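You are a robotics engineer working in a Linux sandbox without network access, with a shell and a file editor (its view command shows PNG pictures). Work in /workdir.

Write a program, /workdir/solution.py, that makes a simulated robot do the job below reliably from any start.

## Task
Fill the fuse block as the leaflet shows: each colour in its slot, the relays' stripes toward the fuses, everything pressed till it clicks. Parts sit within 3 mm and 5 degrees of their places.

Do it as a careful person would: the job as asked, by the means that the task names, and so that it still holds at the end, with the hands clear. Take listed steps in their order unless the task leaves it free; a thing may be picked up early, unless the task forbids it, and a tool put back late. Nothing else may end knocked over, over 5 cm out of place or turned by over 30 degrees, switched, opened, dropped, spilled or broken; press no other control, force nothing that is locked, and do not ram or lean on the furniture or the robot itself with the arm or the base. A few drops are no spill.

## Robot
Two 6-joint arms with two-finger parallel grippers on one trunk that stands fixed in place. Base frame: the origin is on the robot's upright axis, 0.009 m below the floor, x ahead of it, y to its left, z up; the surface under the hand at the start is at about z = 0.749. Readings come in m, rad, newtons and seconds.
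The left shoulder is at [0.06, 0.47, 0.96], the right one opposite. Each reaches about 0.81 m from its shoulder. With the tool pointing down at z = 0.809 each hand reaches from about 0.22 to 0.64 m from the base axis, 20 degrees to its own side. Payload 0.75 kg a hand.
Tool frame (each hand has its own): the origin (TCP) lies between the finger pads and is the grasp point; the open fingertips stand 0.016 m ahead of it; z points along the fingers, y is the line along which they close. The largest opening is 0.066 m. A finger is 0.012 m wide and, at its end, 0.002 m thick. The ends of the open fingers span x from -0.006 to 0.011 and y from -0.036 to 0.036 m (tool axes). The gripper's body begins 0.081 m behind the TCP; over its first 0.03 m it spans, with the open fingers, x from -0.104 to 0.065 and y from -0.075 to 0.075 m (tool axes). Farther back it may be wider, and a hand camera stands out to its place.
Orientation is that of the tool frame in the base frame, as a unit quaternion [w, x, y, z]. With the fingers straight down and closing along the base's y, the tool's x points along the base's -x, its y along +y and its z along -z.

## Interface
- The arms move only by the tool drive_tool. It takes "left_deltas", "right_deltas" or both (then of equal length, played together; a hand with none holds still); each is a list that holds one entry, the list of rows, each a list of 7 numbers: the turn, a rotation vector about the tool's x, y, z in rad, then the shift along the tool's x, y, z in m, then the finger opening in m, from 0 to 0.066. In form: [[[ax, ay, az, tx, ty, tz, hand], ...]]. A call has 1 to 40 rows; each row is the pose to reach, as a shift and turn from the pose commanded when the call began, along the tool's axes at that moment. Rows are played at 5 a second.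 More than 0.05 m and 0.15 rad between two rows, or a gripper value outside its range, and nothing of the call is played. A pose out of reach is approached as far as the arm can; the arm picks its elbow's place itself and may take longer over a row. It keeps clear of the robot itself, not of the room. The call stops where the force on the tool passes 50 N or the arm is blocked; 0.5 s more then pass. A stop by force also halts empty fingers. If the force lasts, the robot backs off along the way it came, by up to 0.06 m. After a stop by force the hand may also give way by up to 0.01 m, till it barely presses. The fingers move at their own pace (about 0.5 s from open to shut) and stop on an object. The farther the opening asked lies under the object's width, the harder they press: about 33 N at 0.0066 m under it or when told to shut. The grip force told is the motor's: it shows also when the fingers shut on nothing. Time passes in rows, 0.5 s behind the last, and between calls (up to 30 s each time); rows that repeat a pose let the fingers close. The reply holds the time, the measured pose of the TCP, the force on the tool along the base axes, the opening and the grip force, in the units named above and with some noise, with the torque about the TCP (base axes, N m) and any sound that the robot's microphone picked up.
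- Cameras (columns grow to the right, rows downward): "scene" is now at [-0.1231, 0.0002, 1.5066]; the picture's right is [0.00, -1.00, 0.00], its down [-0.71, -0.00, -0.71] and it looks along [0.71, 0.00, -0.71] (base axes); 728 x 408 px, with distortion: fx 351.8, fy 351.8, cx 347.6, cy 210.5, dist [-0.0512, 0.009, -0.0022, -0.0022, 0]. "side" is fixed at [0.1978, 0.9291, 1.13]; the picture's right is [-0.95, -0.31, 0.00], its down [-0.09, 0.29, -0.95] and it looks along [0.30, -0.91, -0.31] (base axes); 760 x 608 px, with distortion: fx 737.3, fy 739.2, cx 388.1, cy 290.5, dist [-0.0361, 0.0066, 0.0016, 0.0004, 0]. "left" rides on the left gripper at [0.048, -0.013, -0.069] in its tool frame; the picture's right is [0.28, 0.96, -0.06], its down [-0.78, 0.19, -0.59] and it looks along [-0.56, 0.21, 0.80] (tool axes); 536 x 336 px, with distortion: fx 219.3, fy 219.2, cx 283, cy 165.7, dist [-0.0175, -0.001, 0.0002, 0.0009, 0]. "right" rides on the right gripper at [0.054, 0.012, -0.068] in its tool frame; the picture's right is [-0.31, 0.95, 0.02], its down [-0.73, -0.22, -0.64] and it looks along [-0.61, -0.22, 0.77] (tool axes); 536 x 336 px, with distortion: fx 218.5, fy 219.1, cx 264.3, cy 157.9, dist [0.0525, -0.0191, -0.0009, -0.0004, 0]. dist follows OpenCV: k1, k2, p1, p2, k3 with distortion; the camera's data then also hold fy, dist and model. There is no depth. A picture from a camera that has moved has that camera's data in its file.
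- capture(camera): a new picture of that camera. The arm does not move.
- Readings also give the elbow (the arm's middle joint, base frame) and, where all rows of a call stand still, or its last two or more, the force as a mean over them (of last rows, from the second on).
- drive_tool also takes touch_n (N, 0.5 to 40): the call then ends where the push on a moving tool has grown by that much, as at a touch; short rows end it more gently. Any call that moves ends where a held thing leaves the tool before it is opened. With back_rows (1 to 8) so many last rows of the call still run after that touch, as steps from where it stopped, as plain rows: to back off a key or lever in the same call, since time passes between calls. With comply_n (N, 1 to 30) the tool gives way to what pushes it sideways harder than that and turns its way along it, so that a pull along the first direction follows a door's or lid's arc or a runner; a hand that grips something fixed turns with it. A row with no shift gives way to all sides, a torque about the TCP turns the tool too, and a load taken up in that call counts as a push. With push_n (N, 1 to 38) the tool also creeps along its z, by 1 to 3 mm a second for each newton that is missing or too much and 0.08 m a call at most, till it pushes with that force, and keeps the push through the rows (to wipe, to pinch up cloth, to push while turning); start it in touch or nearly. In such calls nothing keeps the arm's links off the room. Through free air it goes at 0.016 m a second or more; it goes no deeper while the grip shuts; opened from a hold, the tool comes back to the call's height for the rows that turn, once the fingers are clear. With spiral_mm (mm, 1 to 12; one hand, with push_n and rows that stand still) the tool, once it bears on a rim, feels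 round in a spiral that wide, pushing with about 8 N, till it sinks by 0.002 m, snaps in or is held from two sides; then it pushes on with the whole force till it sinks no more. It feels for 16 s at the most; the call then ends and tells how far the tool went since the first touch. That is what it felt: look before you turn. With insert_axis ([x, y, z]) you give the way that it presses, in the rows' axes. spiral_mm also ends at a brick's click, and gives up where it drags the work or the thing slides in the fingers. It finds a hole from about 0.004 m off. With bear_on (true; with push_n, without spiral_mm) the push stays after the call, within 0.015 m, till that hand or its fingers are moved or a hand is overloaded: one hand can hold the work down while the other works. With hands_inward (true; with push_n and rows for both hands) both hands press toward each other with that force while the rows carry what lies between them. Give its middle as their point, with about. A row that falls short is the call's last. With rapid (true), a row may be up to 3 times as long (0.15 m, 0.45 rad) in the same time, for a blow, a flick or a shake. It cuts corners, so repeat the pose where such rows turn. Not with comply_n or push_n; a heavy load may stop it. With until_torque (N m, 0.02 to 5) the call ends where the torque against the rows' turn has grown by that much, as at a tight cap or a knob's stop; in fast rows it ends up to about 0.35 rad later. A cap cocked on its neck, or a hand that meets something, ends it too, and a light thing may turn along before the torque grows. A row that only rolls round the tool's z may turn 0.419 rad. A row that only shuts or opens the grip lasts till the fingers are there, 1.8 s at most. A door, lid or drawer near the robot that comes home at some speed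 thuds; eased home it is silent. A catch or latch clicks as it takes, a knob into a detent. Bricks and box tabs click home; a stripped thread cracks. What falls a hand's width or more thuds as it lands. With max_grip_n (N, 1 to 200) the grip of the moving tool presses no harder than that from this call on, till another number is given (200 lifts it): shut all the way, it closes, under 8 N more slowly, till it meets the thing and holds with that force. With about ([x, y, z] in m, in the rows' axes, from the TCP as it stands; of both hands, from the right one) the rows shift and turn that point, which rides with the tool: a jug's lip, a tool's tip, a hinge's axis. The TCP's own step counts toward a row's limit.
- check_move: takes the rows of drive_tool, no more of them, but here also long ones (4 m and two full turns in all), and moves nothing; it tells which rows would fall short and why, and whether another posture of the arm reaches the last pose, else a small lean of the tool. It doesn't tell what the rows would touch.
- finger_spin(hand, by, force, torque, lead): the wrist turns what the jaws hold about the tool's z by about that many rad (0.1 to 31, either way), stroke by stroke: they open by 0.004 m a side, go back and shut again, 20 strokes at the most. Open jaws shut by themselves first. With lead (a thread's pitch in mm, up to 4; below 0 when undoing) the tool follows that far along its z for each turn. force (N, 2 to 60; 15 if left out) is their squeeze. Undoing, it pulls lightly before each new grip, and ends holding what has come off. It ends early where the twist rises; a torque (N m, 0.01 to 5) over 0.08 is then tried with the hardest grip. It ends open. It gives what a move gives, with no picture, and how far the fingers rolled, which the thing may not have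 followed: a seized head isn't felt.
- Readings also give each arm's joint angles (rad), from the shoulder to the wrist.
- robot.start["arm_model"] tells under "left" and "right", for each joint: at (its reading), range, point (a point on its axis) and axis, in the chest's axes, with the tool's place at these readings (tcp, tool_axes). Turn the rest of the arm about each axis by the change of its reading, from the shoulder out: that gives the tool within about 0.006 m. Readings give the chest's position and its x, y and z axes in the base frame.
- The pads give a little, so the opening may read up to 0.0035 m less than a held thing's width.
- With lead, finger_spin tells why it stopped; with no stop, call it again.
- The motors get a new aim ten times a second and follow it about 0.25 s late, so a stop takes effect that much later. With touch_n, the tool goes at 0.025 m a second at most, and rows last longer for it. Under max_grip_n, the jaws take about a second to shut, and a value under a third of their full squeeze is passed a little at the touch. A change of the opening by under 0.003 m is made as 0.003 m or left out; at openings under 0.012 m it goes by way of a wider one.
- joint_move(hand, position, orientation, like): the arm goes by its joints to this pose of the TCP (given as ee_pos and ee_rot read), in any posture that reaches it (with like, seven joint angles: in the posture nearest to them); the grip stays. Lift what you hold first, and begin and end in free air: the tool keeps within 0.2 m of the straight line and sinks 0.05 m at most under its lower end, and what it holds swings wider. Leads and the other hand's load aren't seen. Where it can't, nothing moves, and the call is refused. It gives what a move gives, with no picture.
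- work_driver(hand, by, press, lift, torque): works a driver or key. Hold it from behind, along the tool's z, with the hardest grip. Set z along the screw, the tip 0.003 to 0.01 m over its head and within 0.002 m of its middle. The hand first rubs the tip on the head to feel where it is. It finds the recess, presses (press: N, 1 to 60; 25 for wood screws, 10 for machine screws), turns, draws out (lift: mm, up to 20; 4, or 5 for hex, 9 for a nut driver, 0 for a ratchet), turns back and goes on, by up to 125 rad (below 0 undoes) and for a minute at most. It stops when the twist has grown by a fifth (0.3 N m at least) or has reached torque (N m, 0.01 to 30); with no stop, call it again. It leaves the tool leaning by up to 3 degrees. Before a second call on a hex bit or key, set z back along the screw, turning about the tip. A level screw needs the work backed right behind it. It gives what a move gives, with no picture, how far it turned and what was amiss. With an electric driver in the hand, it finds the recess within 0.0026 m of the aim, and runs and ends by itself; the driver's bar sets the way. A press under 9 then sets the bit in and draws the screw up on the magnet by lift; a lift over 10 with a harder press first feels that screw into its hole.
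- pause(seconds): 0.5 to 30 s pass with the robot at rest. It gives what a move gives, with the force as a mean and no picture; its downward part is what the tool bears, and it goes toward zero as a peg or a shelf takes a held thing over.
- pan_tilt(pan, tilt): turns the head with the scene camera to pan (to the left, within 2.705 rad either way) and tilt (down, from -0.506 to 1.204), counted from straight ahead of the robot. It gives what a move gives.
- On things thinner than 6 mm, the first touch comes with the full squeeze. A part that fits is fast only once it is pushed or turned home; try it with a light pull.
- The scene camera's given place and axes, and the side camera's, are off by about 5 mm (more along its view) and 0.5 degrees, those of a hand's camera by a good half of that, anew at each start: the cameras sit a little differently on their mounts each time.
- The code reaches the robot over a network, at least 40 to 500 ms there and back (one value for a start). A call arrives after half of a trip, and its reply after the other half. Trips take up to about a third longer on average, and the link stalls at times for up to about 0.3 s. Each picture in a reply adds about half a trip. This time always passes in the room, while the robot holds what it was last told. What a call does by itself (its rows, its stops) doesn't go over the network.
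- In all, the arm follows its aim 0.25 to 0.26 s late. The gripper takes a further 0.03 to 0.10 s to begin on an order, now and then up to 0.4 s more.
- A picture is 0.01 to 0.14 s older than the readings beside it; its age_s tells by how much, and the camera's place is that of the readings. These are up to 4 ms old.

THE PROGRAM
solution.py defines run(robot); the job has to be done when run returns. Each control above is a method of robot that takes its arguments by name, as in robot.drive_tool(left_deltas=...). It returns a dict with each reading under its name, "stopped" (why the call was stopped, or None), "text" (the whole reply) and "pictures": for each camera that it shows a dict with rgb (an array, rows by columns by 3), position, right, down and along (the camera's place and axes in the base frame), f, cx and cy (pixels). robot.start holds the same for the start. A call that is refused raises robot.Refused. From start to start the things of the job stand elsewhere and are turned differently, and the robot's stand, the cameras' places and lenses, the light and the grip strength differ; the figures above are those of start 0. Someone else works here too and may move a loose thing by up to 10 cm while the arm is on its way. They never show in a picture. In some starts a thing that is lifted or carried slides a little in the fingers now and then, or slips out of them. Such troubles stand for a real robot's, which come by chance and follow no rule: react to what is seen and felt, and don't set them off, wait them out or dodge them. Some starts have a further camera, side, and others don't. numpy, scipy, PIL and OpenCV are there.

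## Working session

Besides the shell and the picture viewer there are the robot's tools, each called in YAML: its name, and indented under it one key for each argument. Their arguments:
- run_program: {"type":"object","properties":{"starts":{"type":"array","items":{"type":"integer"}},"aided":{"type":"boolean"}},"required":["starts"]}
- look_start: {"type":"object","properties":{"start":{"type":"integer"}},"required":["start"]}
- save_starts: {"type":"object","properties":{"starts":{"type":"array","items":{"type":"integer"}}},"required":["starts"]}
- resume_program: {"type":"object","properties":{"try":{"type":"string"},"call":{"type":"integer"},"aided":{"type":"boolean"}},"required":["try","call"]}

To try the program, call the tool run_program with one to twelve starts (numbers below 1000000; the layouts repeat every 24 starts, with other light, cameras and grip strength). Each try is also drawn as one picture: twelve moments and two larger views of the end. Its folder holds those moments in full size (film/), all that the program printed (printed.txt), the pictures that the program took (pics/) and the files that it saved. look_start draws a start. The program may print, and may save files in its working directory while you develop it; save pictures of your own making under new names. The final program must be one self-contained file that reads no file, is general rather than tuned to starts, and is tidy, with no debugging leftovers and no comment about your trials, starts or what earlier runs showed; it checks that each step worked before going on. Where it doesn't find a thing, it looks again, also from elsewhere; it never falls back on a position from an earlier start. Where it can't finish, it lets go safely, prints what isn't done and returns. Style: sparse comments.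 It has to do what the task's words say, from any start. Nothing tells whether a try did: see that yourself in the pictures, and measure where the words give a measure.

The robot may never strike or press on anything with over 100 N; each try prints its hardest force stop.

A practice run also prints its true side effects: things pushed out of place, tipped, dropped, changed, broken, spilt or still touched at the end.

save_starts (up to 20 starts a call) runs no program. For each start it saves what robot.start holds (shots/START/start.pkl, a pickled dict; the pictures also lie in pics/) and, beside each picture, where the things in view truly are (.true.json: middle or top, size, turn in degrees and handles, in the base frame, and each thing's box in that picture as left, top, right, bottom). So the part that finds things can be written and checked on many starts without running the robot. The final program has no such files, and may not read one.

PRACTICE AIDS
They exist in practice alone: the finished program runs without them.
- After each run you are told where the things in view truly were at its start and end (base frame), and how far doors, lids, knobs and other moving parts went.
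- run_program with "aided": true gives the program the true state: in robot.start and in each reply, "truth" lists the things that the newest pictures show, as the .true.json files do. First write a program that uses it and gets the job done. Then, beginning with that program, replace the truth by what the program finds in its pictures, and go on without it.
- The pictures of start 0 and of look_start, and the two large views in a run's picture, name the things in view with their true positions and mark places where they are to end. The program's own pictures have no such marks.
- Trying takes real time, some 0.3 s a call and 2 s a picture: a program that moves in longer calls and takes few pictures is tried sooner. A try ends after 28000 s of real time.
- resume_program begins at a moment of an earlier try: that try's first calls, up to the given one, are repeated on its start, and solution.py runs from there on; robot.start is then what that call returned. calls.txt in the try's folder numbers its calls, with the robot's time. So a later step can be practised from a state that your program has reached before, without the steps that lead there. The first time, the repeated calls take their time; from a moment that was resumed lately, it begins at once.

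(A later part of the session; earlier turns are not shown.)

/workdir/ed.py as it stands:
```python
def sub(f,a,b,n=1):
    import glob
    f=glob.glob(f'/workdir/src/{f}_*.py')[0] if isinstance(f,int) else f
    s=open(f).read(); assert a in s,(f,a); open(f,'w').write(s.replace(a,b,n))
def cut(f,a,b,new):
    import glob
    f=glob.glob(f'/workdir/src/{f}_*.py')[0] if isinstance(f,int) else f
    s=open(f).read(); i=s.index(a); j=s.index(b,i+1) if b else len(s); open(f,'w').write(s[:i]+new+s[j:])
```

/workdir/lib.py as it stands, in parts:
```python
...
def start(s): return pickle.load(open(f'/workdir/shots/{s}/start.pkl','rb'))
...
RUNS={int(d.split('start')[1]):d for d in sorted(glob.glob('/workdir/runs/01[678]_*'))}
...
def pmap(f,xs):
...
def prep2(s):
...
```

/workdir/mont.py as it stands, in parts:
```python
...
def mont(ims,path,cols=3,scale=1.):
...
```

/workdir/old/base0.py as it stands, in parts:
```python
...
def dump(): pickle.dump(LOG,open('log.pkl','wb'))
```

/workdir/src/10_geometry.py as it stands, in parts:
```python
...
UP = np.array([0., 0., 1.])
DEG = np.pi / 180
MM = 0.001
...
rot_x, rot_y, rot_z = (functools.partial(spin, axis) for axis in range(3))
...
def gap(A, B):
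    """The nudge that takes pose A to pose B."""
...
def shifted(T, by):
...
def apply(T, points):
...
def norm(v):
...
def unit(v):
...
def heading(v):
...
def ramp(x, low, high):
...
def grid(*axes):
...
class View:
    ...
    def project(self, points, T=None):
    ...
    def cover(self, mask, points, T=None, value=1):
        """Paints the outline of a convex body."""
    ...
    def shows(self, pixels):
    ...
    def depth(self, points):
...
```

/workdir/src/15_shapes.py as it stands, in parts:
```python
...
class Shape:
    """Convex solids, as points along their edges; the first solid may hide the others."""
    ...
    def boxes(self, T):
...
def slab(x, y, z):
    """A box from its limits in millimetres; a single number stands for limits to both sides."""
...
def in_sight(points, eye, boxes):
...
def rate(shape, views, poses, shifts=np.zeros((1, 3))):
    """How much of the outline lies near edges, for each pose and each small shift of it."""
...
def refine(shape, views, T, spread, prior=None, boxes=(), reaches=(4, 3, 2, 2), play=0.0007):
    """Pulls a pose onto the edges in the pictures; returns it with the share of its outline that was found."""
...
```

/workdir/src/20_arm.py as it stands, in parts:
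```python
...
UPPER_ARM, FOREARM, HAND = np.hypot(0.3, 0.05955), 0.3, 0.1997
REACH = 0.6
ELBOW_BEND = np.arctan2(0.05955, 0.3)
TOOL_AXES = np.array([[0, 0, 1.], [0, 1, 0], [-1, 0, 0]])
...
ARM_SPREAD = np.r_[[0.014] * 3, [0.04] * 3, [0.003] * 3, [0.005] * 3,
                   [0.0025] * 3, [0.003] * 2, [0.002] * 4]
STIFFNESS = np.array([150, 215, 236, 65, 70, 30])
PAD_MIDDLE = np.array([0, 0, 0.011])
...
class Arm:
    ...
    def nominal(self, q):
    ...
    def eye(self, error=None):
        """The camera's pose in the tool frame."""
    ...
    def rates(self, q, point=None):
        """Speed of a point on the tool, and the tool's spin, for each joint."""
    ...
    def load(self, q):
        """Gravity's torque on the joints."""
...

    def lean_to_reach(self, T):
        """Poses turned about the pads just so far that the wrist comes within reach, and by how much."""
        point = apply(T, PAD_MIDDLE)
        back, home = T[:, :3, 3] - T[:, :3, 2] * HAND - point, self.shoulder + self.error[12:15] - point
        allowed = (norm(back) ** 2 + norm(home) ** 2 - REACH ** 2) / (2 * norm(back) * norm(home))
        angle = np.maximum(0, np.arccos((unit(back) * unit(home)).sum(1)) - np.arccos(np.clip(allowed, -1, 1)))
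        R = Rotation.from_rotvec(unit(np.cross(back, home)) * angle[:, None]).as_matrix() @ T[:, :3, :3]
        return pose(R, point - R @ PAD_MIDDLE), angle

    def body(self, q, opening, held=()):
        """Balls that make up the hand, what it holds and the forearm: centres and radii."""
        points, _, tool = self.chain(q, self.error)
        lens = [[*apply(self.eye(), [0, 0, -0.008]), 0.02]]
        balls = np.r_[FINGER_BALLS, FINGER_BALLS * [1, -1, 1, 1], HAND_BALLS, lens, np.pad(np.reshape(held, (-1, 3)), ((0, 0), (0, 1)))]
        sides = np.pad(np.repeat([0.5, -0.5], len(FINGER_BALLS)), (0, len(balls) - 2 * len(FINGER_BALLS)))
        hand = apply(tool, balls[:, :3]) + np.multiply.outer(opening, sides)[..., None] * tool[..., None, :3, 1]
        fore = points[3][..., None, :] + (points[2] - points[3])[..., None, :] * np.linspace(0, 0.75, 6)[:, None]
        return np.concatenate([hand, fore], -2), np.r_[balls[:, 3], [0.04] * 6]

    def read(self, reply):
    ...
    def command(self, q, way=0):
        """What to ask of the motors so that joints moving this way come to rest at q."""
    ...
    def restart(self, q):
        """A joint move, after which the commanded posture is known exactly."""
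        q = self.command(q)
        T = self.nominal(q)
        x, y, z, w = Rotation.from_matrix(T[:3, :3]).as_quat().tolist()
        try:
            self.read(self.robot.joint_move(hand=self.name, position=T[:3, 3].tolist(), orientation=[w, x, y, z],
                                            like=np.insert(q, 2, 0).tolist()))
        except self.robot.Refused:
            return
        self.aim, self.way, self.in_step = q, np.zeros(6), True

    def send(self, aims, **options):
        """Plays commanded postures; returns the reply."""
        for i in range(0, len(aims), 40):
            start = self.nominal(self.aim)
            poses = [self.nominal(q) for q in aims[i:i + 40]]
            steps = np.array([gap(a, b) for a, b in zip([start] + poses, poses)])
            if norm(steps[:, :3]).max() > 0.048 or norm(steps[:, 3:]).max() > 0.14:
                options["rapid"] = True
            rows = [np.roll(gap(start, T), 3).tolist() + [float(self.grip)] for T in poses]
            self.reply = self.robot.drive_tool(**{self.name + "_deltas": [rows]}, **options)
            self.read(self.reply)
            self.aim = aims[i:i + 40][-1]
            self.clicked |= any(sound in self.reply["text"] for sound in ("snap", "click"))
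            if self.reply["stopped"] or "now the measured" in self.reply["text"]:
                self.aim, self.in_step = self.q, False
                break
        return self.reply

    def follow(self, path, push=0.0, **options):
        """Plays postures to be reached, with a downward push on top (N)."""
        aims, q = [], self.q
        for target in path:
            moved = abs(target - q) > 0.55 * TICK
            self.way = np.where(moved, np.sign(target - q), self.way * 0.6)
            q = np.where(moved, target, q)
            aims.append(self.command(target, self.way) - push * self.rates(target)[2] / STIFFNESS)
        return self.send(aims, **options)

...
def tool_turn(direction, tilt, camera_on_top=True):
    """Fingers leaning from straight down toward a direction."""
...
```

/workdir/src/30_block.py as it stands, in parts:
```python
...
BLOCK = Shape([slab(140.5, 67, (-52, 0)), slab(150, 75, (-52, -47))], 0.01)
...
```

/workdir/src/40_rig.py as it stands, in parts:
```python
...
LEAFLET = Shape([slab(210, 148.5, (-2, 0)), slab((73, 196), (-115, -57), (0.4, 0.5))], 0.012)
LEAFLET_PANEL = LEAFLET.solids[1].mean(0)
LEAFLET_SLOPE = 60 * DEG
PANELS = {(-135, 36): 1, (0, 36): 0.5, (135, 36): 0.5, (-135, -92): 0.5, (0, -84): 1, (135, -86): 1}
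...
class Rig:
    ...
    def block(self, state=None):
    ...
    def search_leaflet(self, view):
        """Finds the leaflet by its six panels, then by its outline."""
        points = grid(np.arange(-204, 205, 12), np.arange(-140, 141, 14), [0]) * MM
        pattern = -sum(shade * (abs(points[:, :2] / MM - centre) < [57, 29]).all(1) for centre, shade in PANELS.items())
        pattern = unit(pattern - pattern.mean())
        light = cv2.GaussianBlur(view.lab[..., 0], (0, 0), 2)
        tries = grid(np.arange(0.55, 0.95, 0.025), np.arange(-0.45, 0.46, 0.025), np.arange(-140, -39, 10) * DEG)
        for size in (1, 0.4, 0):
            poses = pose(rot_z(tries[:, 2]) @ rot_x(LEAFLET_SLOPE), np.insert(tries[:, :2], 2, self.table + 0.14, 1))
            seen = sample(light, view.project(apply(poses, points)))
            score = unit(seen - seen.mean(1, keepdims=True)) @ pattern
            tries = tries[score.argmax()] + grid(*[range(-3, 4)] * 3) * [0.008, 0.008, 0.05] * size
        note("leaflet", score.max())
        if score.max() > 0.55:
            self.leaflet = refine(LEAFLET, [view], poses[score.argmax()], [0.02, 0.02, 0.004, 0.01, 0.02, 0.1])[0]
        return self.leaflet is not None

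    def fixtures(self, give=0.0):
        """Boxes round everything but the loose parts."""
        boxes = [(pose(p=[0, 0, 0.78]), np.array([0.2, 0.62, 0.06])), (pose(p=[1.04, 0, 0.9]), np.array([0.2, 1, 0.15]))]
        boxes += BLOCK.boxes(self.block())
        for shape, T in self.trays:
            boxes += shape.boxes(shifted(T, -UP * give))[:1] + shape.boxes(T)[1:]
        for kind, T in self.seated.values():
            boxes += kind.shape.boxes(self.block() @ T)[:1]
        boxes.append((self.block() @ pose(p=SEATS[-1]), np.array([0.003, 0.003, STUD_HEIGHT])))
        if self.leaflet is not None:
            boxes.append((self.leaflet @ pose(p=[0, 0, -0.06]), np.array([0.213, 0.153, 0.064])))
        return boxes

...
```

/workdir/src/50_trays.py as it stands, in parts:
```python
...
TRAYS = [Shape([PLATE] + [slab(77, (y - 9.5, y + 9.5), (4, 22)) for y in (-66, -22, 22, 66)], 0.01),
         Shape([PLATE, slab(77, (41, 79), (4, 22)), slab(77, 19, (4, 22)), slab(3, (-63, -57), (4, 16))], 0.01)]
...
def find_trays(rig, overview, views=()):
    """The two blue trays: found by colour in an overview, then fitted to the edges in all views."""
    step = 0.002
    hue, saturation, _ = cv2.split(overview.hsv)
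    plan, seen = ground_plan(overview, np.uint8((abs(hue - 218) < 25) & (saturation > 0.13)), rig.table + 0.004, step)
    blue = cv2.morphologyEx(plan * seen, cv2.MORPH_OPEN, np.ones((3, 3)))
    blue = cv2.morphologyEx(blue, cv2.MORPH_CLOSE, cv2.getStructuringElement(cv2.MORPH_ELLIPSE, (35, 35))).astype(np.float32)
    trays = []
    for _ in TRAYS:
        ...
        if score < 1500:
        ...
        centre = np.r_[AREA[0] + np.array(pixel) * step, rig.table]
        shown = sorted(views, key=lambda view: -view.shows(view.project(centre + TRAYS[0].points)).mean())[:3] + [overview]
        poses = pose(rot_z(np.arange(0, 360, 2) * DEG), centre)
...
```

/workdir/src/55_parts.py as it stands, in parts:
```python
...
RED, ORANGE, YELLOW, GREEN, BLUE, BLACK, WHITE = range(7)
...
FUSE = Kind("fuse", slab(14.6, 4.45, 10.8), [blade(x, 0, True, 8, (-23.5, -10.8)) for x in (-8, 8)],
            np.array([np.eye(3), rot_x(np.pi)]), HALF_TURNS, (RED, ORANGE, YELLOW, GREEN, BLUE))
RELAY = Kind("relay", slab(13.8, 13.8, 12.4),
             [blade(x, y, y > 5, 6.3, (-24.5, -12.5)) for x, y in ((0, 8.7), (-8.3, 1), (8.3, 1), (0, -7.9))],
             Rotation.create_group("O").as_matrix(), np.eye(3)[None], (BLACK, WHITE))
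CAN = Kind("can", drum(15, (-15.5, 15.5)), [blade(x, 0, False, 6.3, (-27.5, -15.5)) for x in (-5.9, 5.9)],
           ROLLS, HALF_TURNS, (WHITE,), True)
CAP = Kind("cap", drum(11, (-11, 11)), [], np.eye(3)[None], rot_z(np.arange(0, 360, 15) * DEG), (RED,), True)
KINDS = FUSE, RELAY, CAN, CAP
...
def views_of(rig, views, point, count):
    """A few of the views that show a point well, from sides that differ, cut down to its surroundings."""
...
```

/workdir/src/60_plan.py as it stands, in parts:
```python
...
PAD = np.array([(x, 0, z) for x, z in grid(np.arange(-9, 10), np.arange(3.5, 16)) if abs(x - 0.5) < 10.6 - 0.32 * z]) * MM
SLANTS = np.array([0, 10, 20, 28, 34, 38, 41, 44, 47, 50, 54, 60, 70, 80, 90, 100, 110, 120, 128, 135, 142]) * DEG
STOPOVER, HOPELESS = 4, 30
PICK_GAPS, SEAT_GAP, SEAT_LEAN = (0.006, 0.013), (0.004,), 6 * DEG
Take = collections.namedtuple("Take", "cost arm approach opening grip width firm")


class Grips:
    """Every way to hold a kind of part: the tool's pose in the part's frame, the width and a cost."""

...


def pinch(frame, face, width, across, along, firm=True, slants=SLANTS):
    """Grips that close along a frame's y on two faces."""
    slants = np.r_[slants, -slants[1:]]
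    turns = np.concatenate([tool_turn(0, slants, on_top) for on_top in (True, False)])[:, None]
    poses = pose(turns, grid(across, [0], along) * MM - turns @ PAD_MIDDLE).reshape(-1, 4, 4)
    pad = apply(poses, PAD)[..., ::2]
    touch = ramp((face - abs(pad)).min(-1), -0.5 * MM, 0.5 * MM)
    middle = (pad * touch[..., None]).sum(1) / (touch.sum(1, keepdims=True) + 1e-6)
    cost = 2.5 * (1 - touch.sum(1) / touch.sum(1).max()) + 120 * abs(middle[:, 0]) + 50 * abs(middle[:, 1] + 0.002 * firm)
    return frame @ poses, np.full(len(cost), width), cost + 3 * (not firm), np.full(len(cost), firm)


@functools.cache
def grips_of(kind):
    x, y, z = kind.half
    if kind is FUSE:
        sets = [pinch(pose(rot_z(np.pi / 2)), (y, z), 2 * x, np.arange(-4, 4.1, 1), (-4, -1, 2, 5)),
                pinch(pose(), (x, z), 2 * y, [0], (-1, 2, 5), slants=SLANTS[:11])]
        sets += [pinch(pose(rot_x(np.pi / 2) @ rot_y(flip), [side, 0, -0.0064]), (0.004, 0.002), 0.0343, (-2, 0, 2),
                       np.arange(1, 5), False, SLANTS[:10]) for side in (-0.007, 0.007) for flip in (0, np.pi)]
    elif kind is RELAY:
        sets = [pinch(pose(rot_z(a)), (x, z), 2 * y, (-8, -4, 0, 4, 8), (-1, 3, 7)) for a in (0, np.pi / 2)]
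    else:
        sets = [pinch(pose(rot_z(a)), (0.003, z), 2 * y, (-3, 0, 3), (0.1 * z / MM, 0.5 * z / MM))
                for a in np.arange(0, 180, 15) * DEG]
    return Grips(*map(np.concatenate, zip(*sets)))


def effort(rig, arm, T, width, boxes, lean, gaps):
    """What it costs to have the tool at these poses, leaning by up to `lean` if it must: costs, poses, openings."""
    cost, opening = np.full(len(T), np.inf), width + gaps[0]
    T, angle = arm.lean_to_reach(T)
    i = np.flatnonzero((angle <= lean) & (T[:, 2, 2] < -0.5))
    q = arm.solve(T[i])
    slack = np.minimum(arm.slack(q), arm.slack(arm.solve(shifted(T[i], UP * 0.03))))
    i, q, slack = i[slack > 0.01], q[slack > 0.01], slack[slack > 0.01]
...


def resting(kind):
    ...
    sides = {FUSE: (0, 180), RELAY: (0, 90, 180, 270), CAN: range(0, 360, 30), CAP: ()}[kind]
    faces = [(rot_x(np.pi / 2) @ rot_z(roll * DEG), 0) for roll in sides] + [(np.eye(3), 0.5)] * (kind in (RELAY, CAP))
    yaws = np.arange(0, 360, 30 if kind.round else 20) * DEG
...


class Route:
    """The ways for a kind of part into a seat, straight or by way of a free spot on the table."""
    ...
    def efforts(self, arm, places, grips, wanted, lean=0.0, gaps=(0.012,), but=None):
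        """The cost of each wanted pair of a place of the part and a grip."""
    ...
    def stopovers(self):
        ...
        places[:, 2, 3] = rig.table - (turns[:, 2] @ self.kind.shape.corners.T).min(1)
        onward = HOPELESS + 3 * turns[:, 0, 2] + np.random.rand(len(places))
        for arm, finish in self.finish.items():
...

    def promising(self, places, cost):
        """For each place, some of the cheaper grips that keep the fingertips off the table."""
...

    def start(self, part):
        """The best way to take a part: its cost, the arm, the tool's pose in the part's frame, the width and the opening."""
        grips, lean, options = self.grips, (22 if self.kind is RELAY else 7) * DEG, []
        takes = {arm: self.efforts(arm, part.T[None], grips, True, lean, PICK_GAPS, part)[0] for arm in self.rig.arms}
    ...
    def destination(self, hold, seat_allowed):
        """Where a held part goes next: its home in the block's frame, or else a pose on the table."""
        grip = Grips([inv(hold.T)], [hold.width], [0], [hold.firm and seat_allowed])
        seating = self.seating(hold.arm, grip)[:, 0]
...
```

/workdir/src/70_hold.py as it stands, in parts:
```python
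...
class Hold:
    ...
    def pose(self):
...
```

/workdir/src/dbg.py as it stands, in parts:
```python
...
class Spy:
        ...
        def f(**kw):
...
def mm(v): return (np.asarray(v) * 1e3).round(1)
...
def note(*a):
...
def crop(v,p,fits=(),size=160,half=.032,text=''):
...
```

View /workdir/v/a.png

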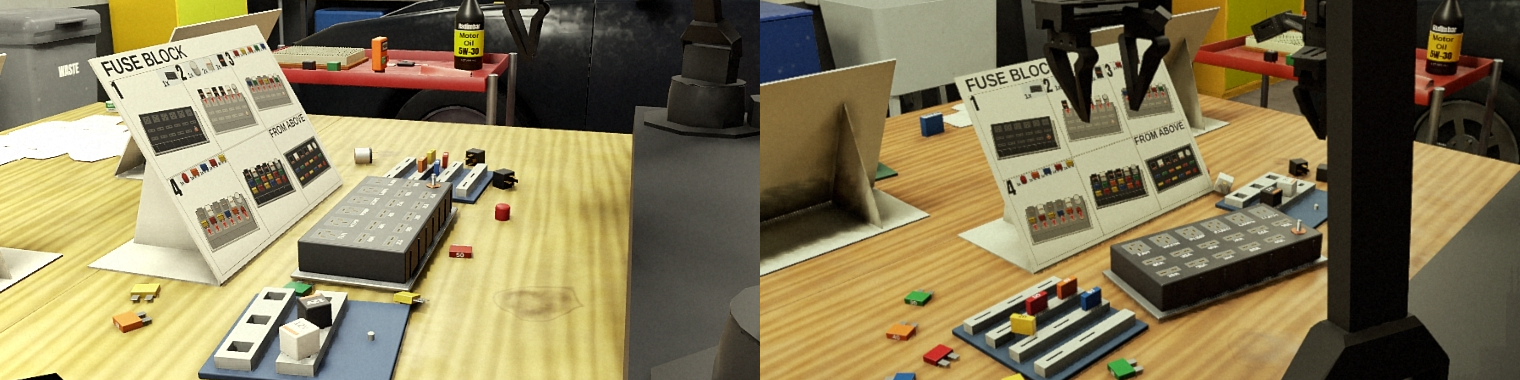

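```bash
cd /workdir && mkdir -p old/v20 && cp src/* old/v20/ && cat > e1.py <<'E'
from ed import *
# reach
sub(20,"REACH = 0.6\n","")
cut(20,"    def lean_to_reach","    def body",'''    def lean_to_reach(self, T):
        """Poses turned about the pads just so far that the wrist comes within reach, and by how much."""
        point = apply(T, PAD_MIDDLE)
        back, home = T[:, :3, 3] - T[:, :3, 2] * HAND - point, self.shoulder + self.error[12:15] - point
        axis, angle = unit(np.cross(back, home)), np.zeros(len(T))
        for _ in range(5):
            wrist = back * np.cos(angle)[:, None] + np.cross(axis, back) * np.sin(angle)[:, None]
            bend = np.clip(np.arccos(unit(wrist - home)[:, 2]) - ELBOW_BEND - self.high[1] - self.error[1] + 0.025, 0.14, 1)
            reach = UPPER_ARM * np.cos(bend) + np.sqrt(FOREARM ** 2 - (UPPER_ARM * np.sin(bend)) ** 2)
            allowed = (norm(back) ** 2 + norm(home) ** 2 - reach ** 2) / (2 * norm(back) * norm(home))
            angle = np.maximum(0, np.arccos((unit(back) * unit(home)).sum(1)) - np.arccos(np.clip(allowed, -1, 1)))
        R = Rotation.from_rotvec(axis * angle[:, None]).as_matrix() @ T[:, :3, :3]
        return pose(R, point - R @ PAD_MIDDLE), angle

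    def strength(self, q):
        """How hard it can push down before the shoulder's command meets the joint's end (N)."""
        return (self.high[1] - q[..., 1]) * STIFFNESS[1] / norm((self.nominal(q)[..., :3, 3] - self.shoulder)[..., :2])

''')
sub(20,'''        for i in range(0, len(aims), 40):
''','''        aims = np.clip(aims, self.low + 0.002, self.high - 0.002)
        for i in range(0, len(aims), 40):
''')
sub(20,'''            if self.reply["stopped"] or "now the measured" in self.reply["text"]:
''','''            self.in_step &= "out of reach" not in self.reply["text"]
            if self.reply["stopped"] or "now the measured" in self.reply["text"]:
''')
sub(20,"- push * self.rates(target)[2] / STIFFNESS)","- min(push, self.strength(target)) * self.rates(target)[2] / STIFFNESS)")
sub(20,"        q = self.command(q)\n        T = self.nominal(q)","        q = np.clip(self.command(q), self.low + 0.002, self.high - 0.002)\n        T = self.nominal(q)")
# leaflet
sub(40,"LEAFLET_SLOPE = 60 * DEG","""LEAFLET_SLOPE, LEAFLET_HEIGHT = 60 * DEG, 0.137
EASEL = Shape([slab(212, 152, (-12, 2)), slab(150, 150, (-120, 0))], 0.1)""")
sub(40,"self.table + 0.14, 1))","self.table + LEAFLET_HEIGHT, 1))")
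sub(40,"            boxes.append((self.leaflet @ pose(p=[0, 0, -0.06]), np.array([0.213, 0.153, 0.064])))","            boxes += EASEL.boxes(self.leaflet)")
sub(40,"    def fixtures(self",'''    def fit_standing(self, shape, T, views, turns):
        """Fits a big thing that stands on the table near T to the views that show most of it."""
        points = apply(T, shape.points)
        views = sorted(views, key=lambda view: -np.mean(view.shows(view.project(points)) & (view.depth(points) > 0.03)))[:4]
        poses = pose(rot_z(turns * DEG) @ T[:3, :3], T[:3, 3])
        shifts = grid(np.arange(-30, 31, 3), np.arange(-30, 31, 3), [0]) * MM
        i, j = divmod(np.concatenate([rate(shape, views, U[None], shifts) for U in poses]).argmax(), len(shifts))
        return refine(shape, views, shifted(poses[i], shifts[j]), [0.01, 0.01, 0.001, 1e-4, 1e-4, 0.1], boxes=BLOCK.boxes(self.block()))

    def fit_leaflet(self, views):
        T = pose(rot_z(heading(self.leaflet[:3, 0])) @ rot_x(LEAFLET_SLOPE), [*self.leaflet[:2, 3], self.table + LEAFLET_HEIGHT])
        self.leaflet, share = self.fit_standing(LEAFLET, T, views, np.arange(-8, 9))
        note("leaflet", round(share, 2), mm(gap(T, self.leaflet)))

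    def fixtures(self''')
cut(50,"        shown = sorted(","        note(",'''        fits = [(shape, *rig.fit_standing(shape, pose(p=centre), [overview, *views], np.arange(0, 360, 2))) for shape in TRAYS]
''')
# planner
cut(60,"class Grips","def effort",'''def pinch(frame, face, width, across, along, firm=True, slants=SLANTS):
    """Grips that close along a frame's y on two faces."""
    slants, offsets = np.r_[slants, -slants[1:]], grid(across, [0], along) * MM
    turns = np.concatenate([tool_turn(0, slants * DEG, on_top) for on_top in (True, False)])[:, None]
    poses = pose(turns, offsets - turns @ PAD_MIDDLE).reshape(-1, 4, 4)
    pad = apply(poses, PAD)[..., ::2]
    touch = ramp((face - abs(pad)).min(-1), -0.5 * MM, 0.5 * MM)
    middle = (pad * touch[..., None]).sum(1) / (touch.sum(1, keepdims=True) + 1e-6)
    cost = 2.5 * (1 - touch.sum(1) / touch.sum(1).max()) + 120 * abs(middle[:, 0]) + 50 * abs(middle[:, 1] + 0.002 * firm)
    plain = np.outer(np.tile(np.isin(abs(slants), PLAIN_SLANTS), 2), np.arange(len(offsets)) == norm(offsets).argmin())
    return Grips(frame @ poses, np.full(len(cost), width), cost + 3 * (not firm), np.full(len(cost), firm), plain.ravel())


@functools.cache
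def grips_of(kind):
    """Every way to hold a kind of part: by its sides, or less firmly between its top and the blades' tips."""
    x, y, z = kind.half
    endways, length = pose(rot_x(np.pi / 2), -UP * kind.travel / 2), 2 * z + kind.travel
    if kind is FUSE:
        sets = [pinch(pose(rot_z(np.pi / 2)), (y, z), 2 * x, np.arange(-4, 4.1, 1), (-4, -1, 2, 5)),
                pinch(pose(), (x, z), 2 * y, [0], (-1, 2, 5))]
        sets += [pinch(endways @ pose(rot_y(flip), [side, 0, 0]), (0.004, 0.002), length, (-2, 0, 2), np.arange(1, 5),
                       False, SLANTS[:10]) for side in (-0.007, 0.007) for flip in (0, np.pi)]
    elif kind is RELAY:
        sets = [pinch(pose(rot_z(a)), (x, z), 2 * y, (-8, -4, 0, 4, 8), (-1, 3, 7)) for a in (0, np.pi / 2)]
    else:
        sets = [pinch(pose(rot_z(a)), (0.003, z), 2 * y, (-3, 0, 3), (0.1 * z / MM, 0.5 * z / MM))
                for a in np.arange(0, 180, 15) * DEG]
    if kind in (RELAY, CAN):
        sets += [pinch(endways @ pose(rot_y(a)), (0.009, 0.009), length, (-3, 0, 3), (-4,), False, SLANTS[:11])
                 for a in np.arange(4) * np.pi / 2]
    return Grips(*map(np.concatenate, zip(*sets)))


''')
sub(60,"128, 135, 142]) * DEG","128, 135, 142, 160, 180])\nPLAIN_SLANTS = 0, 20, 38, 44, 50, 70, 90, 110, 135")
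sub(60,'Take = coll','# The tool\'s poses in a part\'s frame; the plain ones are a few that stand for all.\nGrips = collections.namedtuple("Grips", "poses width cost firm plain")\nTake = coll')
sub(60,"(0.004,), 6 * DEG","(0.004,), 11 * DEG")
sub(60,"[(np.eye(3), 0.5)] * (kind in (RELAY, CAP))","[(np.eye(3), 6 * (kind is RELAY))] * (kind in (RELAY, CAP))")
cut(60,"        onward = HOPELESS","    def promising",'''        onward = HOPELESS + np.random.rand(len(places))
        for arm, finish in self.finish.items():
            cost = self.efforts(arm, places, grips, self.promising(places, finish)) + finish
            onward = np.minimum(onward, cost.min(1))
        moves = np.hstack([(self.efforts(arm, places, grips, grips.plain) + grips.cost / 2)[:, grips.plain] for arm in rig.arms])
        for _ in range(3):
            onward = np.minimum(onward, (moves + (moves.T + onward + risk + STOPOVER).min(1)).min(1))
        return places, onward + risk + STOPOVER

''')
sub(60,"grip = Grips([inv(hold.T)], [hold.width], [0], [hold.firm and seat_allowed])","grip = Grips(*(np.array([value]) for value in (inv(hold.T), hold.width, 0, hold.firm and seat_allowed, True)))")
sub(60,"(22 if self.kind is RELAY else 7) * DEG","(20 if self.kind is RELAY else 7) * DEG")
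# stripe
sub(55,'''((0, 8.7), (-8.3, 1), (8.3, 1), (0, -7.9))],''','''((0, 8.7), (-8.3, 1), (8.3, 1), (0, -7.9))]
             + [slab(11, (-12.4, -8.5), (12.4, 12.5))],''')
E
python3 e1.py; cat > t11.py <<'E'
exec(open('lib.py').read())
WANT=[(RELAY,BLACK),(RELAY,WHITE),(RELAY,BLACK),(RELAY,BLACK),(RELAY,WHITE),(CAN,WHITE)]+[(FUSE,c) for c in (BLUE,GREEN,ORANGE,YELLOW,RED,GREEN,YELLOW,RED,YELLOW,BLUE,ORANGE)]+[(CAP,RED)]
def one(s):
    D,rig=prep2(s); rig.fit_leaflet(D['survey']+D['leaf']+[D['scene']]); rig.parts=[p for p in load(f'cache/parts{s}.pkl')[:18] if p.worth>.55]; t0=time.time(); out=[]
    for p in rig.parts: p.failed=[]
    for seat in [5]+list(range(5))+list(range(6,18)):
        kind,c=WANT[seat]; r=Route(rig,kind,seat)
        ps=sorted([p for p in rig.parts if p.kind is kind],key=lambda p:p.colour!=c)
        if ps:
            ts=[(r.start(p),p) for p in ps if p.colour==ps[0].colour]
            t,p=min(ts,key=lambda x:x[0].cost); rig.parts.remove(p); fin=min(f.min() for f in r.finish.values())
            if t.cost>11 or fin>2.5: out.append(f"{t.cost:.1f}"+'z'*(not t.firm)+f'[{seat} fin{fin:.1f} {p.T[:2,3].round(2)} {p.T[2,2]:.1f}]')
        rig.seated[seat]=kind,r.homes[0]
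    print(s,round(time.time()-t0),*out)
print([len(grips_of(k).cost) for k in KINDS],[grips_of(k).plain.sum() for k in KINDS])
pmap(one,eval(sys.argv[1]) if sys.argv[1:] else sorted(RUNS))
E
timeout 570 python3 t11.py > o1.txt; grep -v leaflet o1.txt; grep leaflet o1.txt | cut -c9-40 | tr '\n' ';'
```

```text
[5334, 3204, 6984, 6480] [np.int64(140), np.int64(140), np.int64(480), np.int64(408)]
0 22 14.8[12 fin0.4 [0.41 0.21] -0.0] inf[14 fin0.4 [0.84 0.61] 0.5]
1 24 14.9[4 fin0.4 [ 0.62 -0.22] -0.0] 11.2z[11 fin0.4 [0.73 0.35] -0.0]
2 15
3 20 inf[4 fin0.4 [0.79 0.2 ] 0.6]
4 13 15.7z[11 fin0.4 [0.7 0.4] -0.0] inf[16 fin0.4 [0.63 0.11] -0.1]
5 16
6 17 inf[11 fin0.4 [0.57 0.1 ] -0.1]
7 16 12.1[2 fin0.3 [0.4  0.37] -0.0] 15.5z[3 fin0.3 [ 0.64 -0.19] -0.0]
8 25 11.3[2 fin1.1 [ 0.41 -0.14] 0.2] 17.3[3 fin1.3 [ 0.68 -0.24] -0.0]
9 25 15.2z[16 fin0.4 [0.57 0.1 ] -0.0]
11 26 20.6[7 fin0.7 [0.57 0.25] -0.2] 36.0[13 fin0.7 [0.25 0.3 ] -0.4]
12 20
13 19 14.5[4 fin1.2 [ 0.69 -0.24] 0.0]
14 18 6.5[1 fin2.7 [ 0.54 -0.34] 1.0] 15.0[11 fin0.4 [0.7  0.35] -0.0] 12.1z[15 fin0.4 [0.72 0.22] -0.0]
15 19
16 26 22.2[4 fin0.4 [0.78 0.34] -0.5]
17 18
18 24 11.8z[12 fin0.4 [0.54 0.28] -0.0] 13.3z[14 fin0.4 [0.21 0.3 ] 0.0]
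19 21 11.6[3 fin0.3 [0.57 0.35] -0.0] inf[14 fin0.4 [0.7  0.38] 0.0]
20 22 13.1z[4 fin0.9 [ 0.69 -0.28] -0.0]
21 26 13.4z[4 fin0.3 [ 0.3  -0.22] 0.0] inf[14 fin0.4 [0.41 0.11] -1.0]
22 21 13.9[4 fin1.3 [ 0.59 -0.19] 0.9]
23 17 12.5[2 fin0.7 [ 0.62 -0.35] -0.0] 15.1z[3 fin1.4 [ 0.66 -0.28] -0.0]
34 16 inf[14 fin0.4 [0.61 0.04] 0.0]
0.85 [ 3.8 -0.9 -1.   0.  -7.8 -;0.8 [-5.3  4.9 -5.4  0.   3.2  1;0.85 [-21.2   8.3 -14.2   0.   -;0.79 [ 4.9  2.   0.1  0.  -2.8 -;0.88 [-3.2  2.  -4.6 -0.   9.   ;0.8 [ -2.9   2.8  -3.4   0.  -13;0.8 [  4.4  17.1 -28.2   0.   -4;0.61 [  0.8   6.4 -10.    0.   2;0.77 [  5.3   2.7  -0.   -0.  -1;0.79 [-5.9  6.7 -7.7 -0.   9.6  ;0.79 [-0.8 -0.7  1.5  0.  -8.9 -;0.72 [ 1.2  4.6 -7.5  0.   6.8  ;0.49 [ 4.4  2.7 -3.5  0.  46.3 2;0.68 [  9.1   5.8  -8.    0.  -3;0.85 [13.5  3.9 -4.6  0.  13.4  ;0.8 [  2.2   0.6  -0.1   0.  -24;0.75 [-1.3  4.7 -7.3  0.   0.6  ;0.81 [-0.   0.5  2.9 -0.  -7.9 -;0.83 [-10.7   4.7  -7.6   0.   2;0.9 [ 12.5   2.6  -3.1   0.  -23;0.82 [ 0.1  5.2 -5.5  0.  16.4  ;0.83 [-5.2  6.7 -8.5  0.  20.  1;0.87 [-2.3 -0.1  1.8 -0.  14.   ;0.89 [ 10.9   3.1  -3.    0.  -1;
```

```bash
cd /workdir && cat t12.py; cat > t18.py <<'E'
exec(open('lib.py').read())
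ims=[]
for s,x,y in eval(sys.argv[1]):
    D,rig=prep2(s); p=np.array([x,y,rig.table+.005]); vs=D['all']
    w=[(v.shows(v.project(p+grid((-.03,0,.03),(-.03,0,.03),[0]))).mean()*(v.depth(p)>.03)*in_sight(p+UP*.005,v.T[:3,3],rig.fixtures())*unit(v.T[:3,3]-p)[2]/norm(v.T[:3,3]-p)**.5) for v in vs]
    ims.append(crop(vs[np.argmax(w)],p,[],260,.08,f'{s}'))
mont(ims,'v/a.png',6)
E
python3 t18.py "[(4,.63,.11),(6,.57,.1),(9,.57,.1),(19,.7,.38),(34,.61,.04),(21,.41,.11),(11,.57,.25),(11,.25,.3),(0,.41,.21),(18,.21,.3),(16,.78,.34),(22,.59,-.19)]"
```

```text
exec(open('lib.py').read())
A=[(s,P) for s in sorted(RUNS) for P in load(f'cache/close{s}.pkl')]; ims=[]
print(len(A))
for s,P in A:
    dt=abs(np.arccos(P.T[2,2])/DEG-P.t['tilt']); o=P.other.worth if P.other else 0
    if dt>6 or P.worth<.55 or o>P.worth-.05: print(s,P.kind.name,P.t['centre'],P.t['tilt'],round(dt),np.round([P.share,P.worth,P.fill,P.margin,o],2)); ims+=P.ims
mont(ims,'v/a.png',12)
for s in sorted(RUNS):
    r=[]
    for s2,P in A:
        if s2==s and P.kind is FUSE:
            hh=P.hue
            if -60<hh<90: r.append((round(hh),'ROYGB'[P.colour]))
    print(s,*[f'{a}{b}' for a,b in sorted(r)],end=' | ')
```

View /workdir/v/a.png

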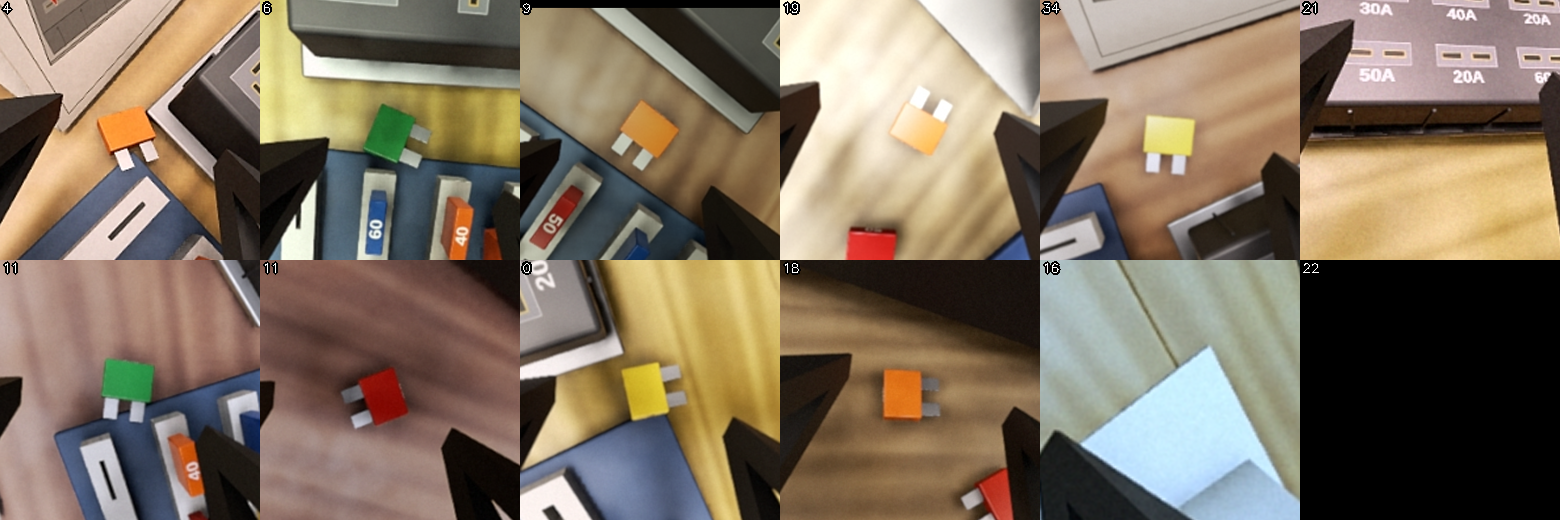

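```bash
cd /workdir && cat t1.py; time timeout 570 python3 t1.py | tail -5; python3 t12.py
```

```text
exec(open('lib.py').read())
KN={'blade fuse':FUSE,'cube relay':RELAY,'flasher can':CAN}
def one(s):
    D,rig=prep2(s); out=[]
    for t,vs in D['close']:
        p=np.array(t['centre']); k=KN.get(t['name'],CAP)
        for v in vs: find_paints(rig,v)
        vs=[v.around(p) for v in vs]
        c=np.argmax(sum(sample(v.paints,v.project(p+k.core*.5)).mean(0) for v in vs)[:5]) if k in (FUSE,CAP) else None
        P=fit_part(rig,k,vs,p,c)
        if not P: print(s,'none',t['name'],p); continue
        o={FUSE:CAP,CAP:FUSE,RELAY:CAN,CAN:RELAY}[k]
        P.other=fit_part(rig,o,vs,p,c) if k is not FUSE or P.colour==RED else None
        P.t=t; P.ims=[crop(v,p,[(k.shape,P.T)],128,text=f'{s} {P.share:.2f} {P.margin:.2f}') for v in vs]; out.append(P)
    save(out,f'cache/close{s}.pkl')
pmap(one,eval(sys.argv[1]) if sys.argv[1:] else sorted(RUNS))
3 none cube relay [ 0.735 -0.292  0.749]
360
1 relay [0.513, -0.245, 0.767] 28 28 [0.64 0.69 1.   0.16 0.41]
2 relay [0.347, -0.286, 0.762] 90 18 [0.59 0.65 1.   0.17 0.4 ]
4 fuse [0.63, 0.111, 0.756] 99 9 [0.78 0.78 1.   0.04 0.  ]
6 relay [0.417, -0.378, 0.761] 90 9 [0.44 0.44 1.   0.06 0.41]
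14 fuse [0.731, 0.282, 0.736] 90 0 [0.82 0.35 0.06 0.36 0.  ]
16 relay [0.598, -0.325, 0.759] 90 0 [0.47 0.4  1.   0.06 0.46]
17 relay [0.443, 0.423, 0.766] 0 0 [0.51 0.4  1.   0.   0.49]
19 fuse [0.702, 0.365, 0.736] 90 0 [0.28 0.28 1.   0.   0.  ]
20 relay [0.424, -0.234, 0.772] 0 180 [0.53 0.53 1.   0.02 0.43]
22 fuse [0.677, 0.218, 0.755] 85 15 [0.62 0.62 1.   0.04 0.  ]
0 6R 8R 34O 51Y 55Y 57Y | 1 -5R -4R 23O 46Y 52Y 53Y | 2 0R 1R 33O 46Y 50Y 51Y | 3 6R 6R 28O 52Y 52Y 55Y | 4 5R 6R 32O 49Y 54Y 56Y | 5 2R 3R 29O 51Y 51Y 54Y | 6 2R 2R 24O 49Y 52Y 53Y | 7 3R 5R 29O 50Y 53Y 55Y | 8 -6R -5R 29O 43Y 48Y 49Y | 9 4R 4R 30O 50Y 50Y 54Y | 11 4R 4R 29O 49Y 53Y 54Y | 12 3R 26O 29O 46Y 47Y 50Y 52Y | 13 -4R -3R 31O 46Y 51Y 52Y | 14 12R 12R 33O 54Y 56Y 61Y | 15 -4R -3R 30O 49Y 50Y 51Y | 16 3R 8R 30O 56Y 58Y 59Y | 17 10R 11R 35O 56Y 58Y 59Y | 18 7R 7R 29O 52Y 54Y 54Y | 19 -4R 4R 40O 46Y 50Y 57Y | 20 4R 5R 30O 51Y 54Y 55Y | 21 1R 2R 29O 50Y 56Y 56Y | 22 0R 0R 28O 50Y 54Y 54Y | 23 2R 2R 26O 50Y 56Y 56Y | 34 7R 8R 29O 51Y 59Y 61Y | 
real	4m56.029s
user	9m20.878s
sys	0m16.916s
```

View /workdir/v/a.png

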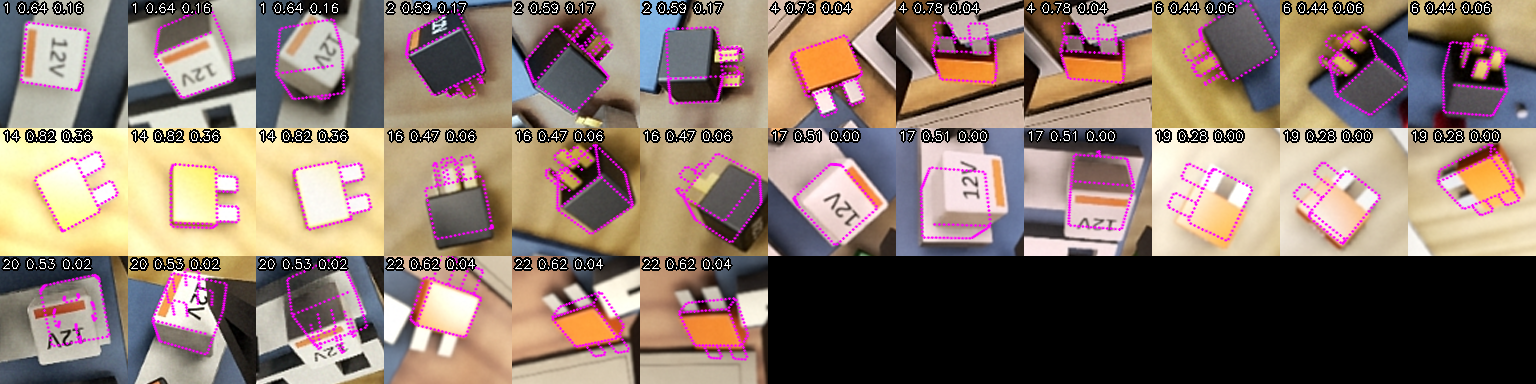

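```bash
cd /workdir && python3 -c "
from ed import *
sub(55,'(12.4, 12.5))]','(12.72, 12.75))]')"; cat > t19.py <<'E'
exec(open('lib.py').read())
ims=[]
for P in load('cache/close12.pkl'):
    if P.kind is FUSE and 0<P.hue<40: print(P.hue,P.T[:3,3],P.t['centre']); ims+=P.ims
for s in (16,19):
    D,rig=prep2(s); print(s,[(a.error/ARM_SPREAD).round(1) for a in rig.arms])
    for P in load(f'cache/close{s}.pkl'): print(' ',P.kind.name,round(P.share,2),P.T[:2,3].round(2),mm(apply(P.T,-UP*P.kind.travel/2*(P.kind is not CAP))-P.t['centre']),end=';')
mont(ims,'v/a.png',12)
E
python3 t19.py; grep -h 'red-fuse\|orange-fuse' runs/020_start1/notes.txt | grep inspect | cut -c1-200
```

```text
2.6287139576115632 [0.4311 0.1872 0.7457] [0.435, 0.19, 0.748]
29.23599617567312 [0.4741 0.4153 0.7463] [0.471, 0.423, 0.748]
25.801198795549517 [0.4745 0.414  0.7455] [0.471, 0.423, 0.748]
16 [array([ 1.5,  0.2,  0.3, -1.4,  0.8, -0. , -0.6, -1.1, -0.3,  0.1, -0.1, -0.1, -0.5,  0.1, -0.5,  1.4, -1.4, -0. ,  0.1,  0.5,  0.7]), array([-1.3,  1.4, -1.4,  1. ,  2. , -0.8,  0.5, -0.1, -0.8, -0.7,  0.3,  0.1,  0.7, -0. ,  0.6, -1.2,  0.5, -0.6, -0.3,  0. ,  1.1])]
  fuse 0.92 [0.32 0.13] [-8.2  1.6 -5.4];  fuse 0.9 [0.26 0.18] [-10.    3.2  -5.8];  fuse 0.9 [0.6  0.24] [-7.3  0.8 -5.1];  relay 0.84 [0.45 0.35] [-7.3  2.6 -4.7];  relay 0.75 [0.43 0.4 ] [-8.2  2.3 -3.4];  fuse 0.91 [0.53 0.45] [-7.   2.8 -4. ];  fuse 0.93 [0.31 0.49] [-8.1  3.8 -4.9];  fuse 0.89 [0.45 0.5 ] [-7.8  2.  -4.5];  fuse 0.88 [0.53 0.5 ] [-8.4  0.9 -5.4];  relay 0.63 [ 0.52 -0.33] [-10.3   1.3  -7.7];  relay 0.47 [ 0.59 -0.33] [-3.4 -3.4 -5.7];  relay 0.63 [ 0.44 -0.22] [-8.3  1.2 -3.9];  fuse 0.71 [ 0.56 -0.18] [-10.3  -0.   -8.5];  fuse 0.64 [ 0.61 -0.18] [-7.8  0.5 -8.6];  can 0.8 [ 0.39 -0.08] [-10.3   4.4  -4.2];19 [array([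 0.1,  0.3,  0.2, -0.9,  0.5, -0.3, -0.2,  0.3,  0.8,  0.8, -0.5, -0.3,  0.5, -0.7,  0.2,  0.9, -1.4,  0.6,  0.3, -0.5, -0.2]), array([ 1.7,  0.3, -0.7, -1.1, -0.7,  1. ,  0. , -1.4,  1.3, -0.3, -0.1,  0.1, -0.7,  0.7, -0.3, -0.9, -0.3, -0.4, -0.2,  0.6, -0.3])]
  fuse 0.91 [0.32 0.23] [ 0.2  2.9 -2. ];  fuse 0.91 [0.54 0.3 ] [-3.   3.2 -2.9];  relay 0.81 [0.58 0.35] [-1.   2.6 -3.2];  relay 0.88 [0.5  0.36] [-4.   2.3 -2.9];  fuse 0.28 [0.7  0.37] [ 0.7  5.2 -2.6];  relay 0.75 [0.52 0.42] [-3.2  4.2 -1.6];  fuse 0.86 [0.68 0.45] [-2.9  4.7 -2.4];  fuse 0.86 [0.59 0.52] [-4.   4.5 -2.1];  fuse 0.9 [0.4  0.56] [-4.7  2.8 -1.8];  relay 0.83 [ 0.47 -0.26] [ 4.2  5.7 -0.8];  relay 0.8 [ 0.38 -0.22] [ 2.3  3.2 -0.2];  can 0.85 [ 0.62 -0.2 ] [ 3.1  6.1 -1.3];  fuse 0.81 [ 0.45 -0.14] [ 2.6  4.4 -1. ];  fuse 0.87 [ 0.51 -0.12] [ 3.5  5.4 -2.5];  fuse 0.85 [ 0.46 -0.12] [ 2.3  4.9 -0.6];645 1210.8  inspect left 3 orange-fuse(0.55,0.24,t0,w0.87) -> red-fuse(0.55,0.24,t0,w0.88) [-0.3  0.2 -0.3] 0.24 f91 f92 f93
651 1222.4  inspect left 3 orange-fuse(0.67,0.42,t90,w0.83) -> orange-fuse(0.68,0.42,t90,w0.76) [ 1.8 -0.4 -1. ] 0.31 f94 f95 f96
679 1270.6  inspect left 3 red-fuse(0.56,0.29,t0,w0.88) -> red-fuse(0.56,0.29,t0,w0.87) [ 0.5  0.6 -0. ] 0.19 f101 f102 f103
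843 1566.3  inspect left 3 red-fuse(0.60,0.42,t90,w0.87) -> red-fuse(0.60,0.42,t90,w0.85) [-0.5  0.4  0.7] 0.32 f141 f142 f143
894 1672.6  inspect left 3 orange-fuse(0.56,0.24,t0,w0.87) -> red-fuse(0.55,0.24,t0,w0.94) [-0.4  1.2  0.8] 0.27 f144 f145 f146
900 1684.8  inspect left 3 red-fuse(0.60,0.42,t90,w0.90) -> red-fuse(0.60,0.42,t90,w0.86) [-0.3  0.2 -0.3] 0.31 f147 f148 f149
951 1791.6  inspect left 3 orange-fuse(0.55,0.24,t0,w0.78) -> red-fuse(0.55,0.24,t13,w0.71) [2.3 4.2 3.3] 0.16 f150 f151 f152
957 1802.8  inspect left 3 red-fuse(0.60,0.42,t90,w0.96) -> red-fuse(0.60,0.42,t90,w0.85) [-0.6  0.8  1.4] 0.32 f153 f154 f155
```

View /workdir/v/a.png

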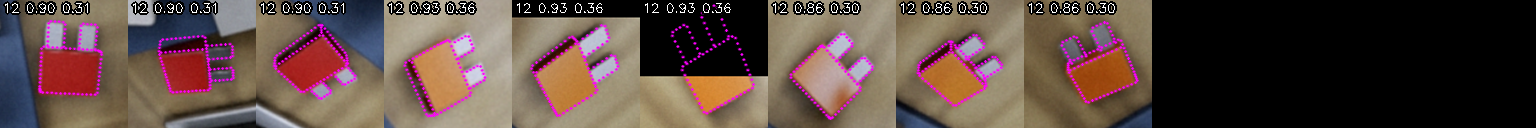

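```bash
cd /workdir && cat > t20.py <<'E'
exec(open('lib.py').read())
def one(s):
    D,rig=prep2(s); vs=D['survey']+[v for t,x in D['close'] for v in x]; out=[]
    for P in load(f'cache/parts{s}.pkl'):
        if P.kind is FUSE and P.worth>.6 and P.colour<=YELLOW:
            px=[]
            for v in views_of(rig,vs,P.T[:3,3],6):
                m=np.zeros(v.size,np.uint8); v.cover(m,apply(P.T,FUSE.body.corners)); m=cv2.erode(m,np.ones((3,3)))&(v.hidden==0)
                px.append((v.arm.name,v.rgb[m>0],v.grey,unit(v.T[:3,3]-P.T[:3,3])[2],crop(v,P.T[:3,3],[],48,.022)))
            out.append((s,P.T,P.hue,px))
    return out
A=sum(pmap(one,sorted(RUNS)),[]); pickle.dump(A,open('cache/hues.pkl','wb'))
for s in sorted(RUNS): print(s,*[f"{h:.0f}{'s'*int(T[2,2]>.9)}" for h,T in sorted([(a[2],a[1]) for a in A if a[0]==s],key=lambda x:x[0])],end=' | ')
E
python3 t20.py; python3 fv.py -b 20/1:91-93,94-96,101-103,105,141-143,144-146
```

```text
multiprocessing.pool.RemoteTraceback: 
"""
Traceback (most recent call last):
  File "/workdir/t20.py", line 7, in one
    for v in views_of(rig,vs,P.T[:3,3],6):
             ~~~~~~~~^^^^^^^^^^^^^^^^^^^^
  File "/workdir/src/55_parts.py", line 218, in views_of
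    chosen.append(views[i].around(point))
                  ~~~~~~~~~~~~~~~^^^^^^^
  File "/workdir/src/10_geometry.py", line 172, in around
    setattr(view, name, getattr(self, name)[v0:v1, u0:u1].copy())
                        ~~~~~~~^^^^^^^^^^^^
AttributeError: 'View' object has no attribute 'paints'
"""

The above exception was the direct cause of the following exception:

Traceback (most recent call last):
  File "/workdir/t20.py", line 12, in <module>
    A=sum(pmap(one,sorted(RUNS)),[]); pickle.dump(A,open('cache/hues.pkl','wb'))
          ~~~~^^^^^^^^^^^^^^^^^^
  File "<string>", line 26, in pmap
AttributeError: 'View' object has no attribute 'paints'
```

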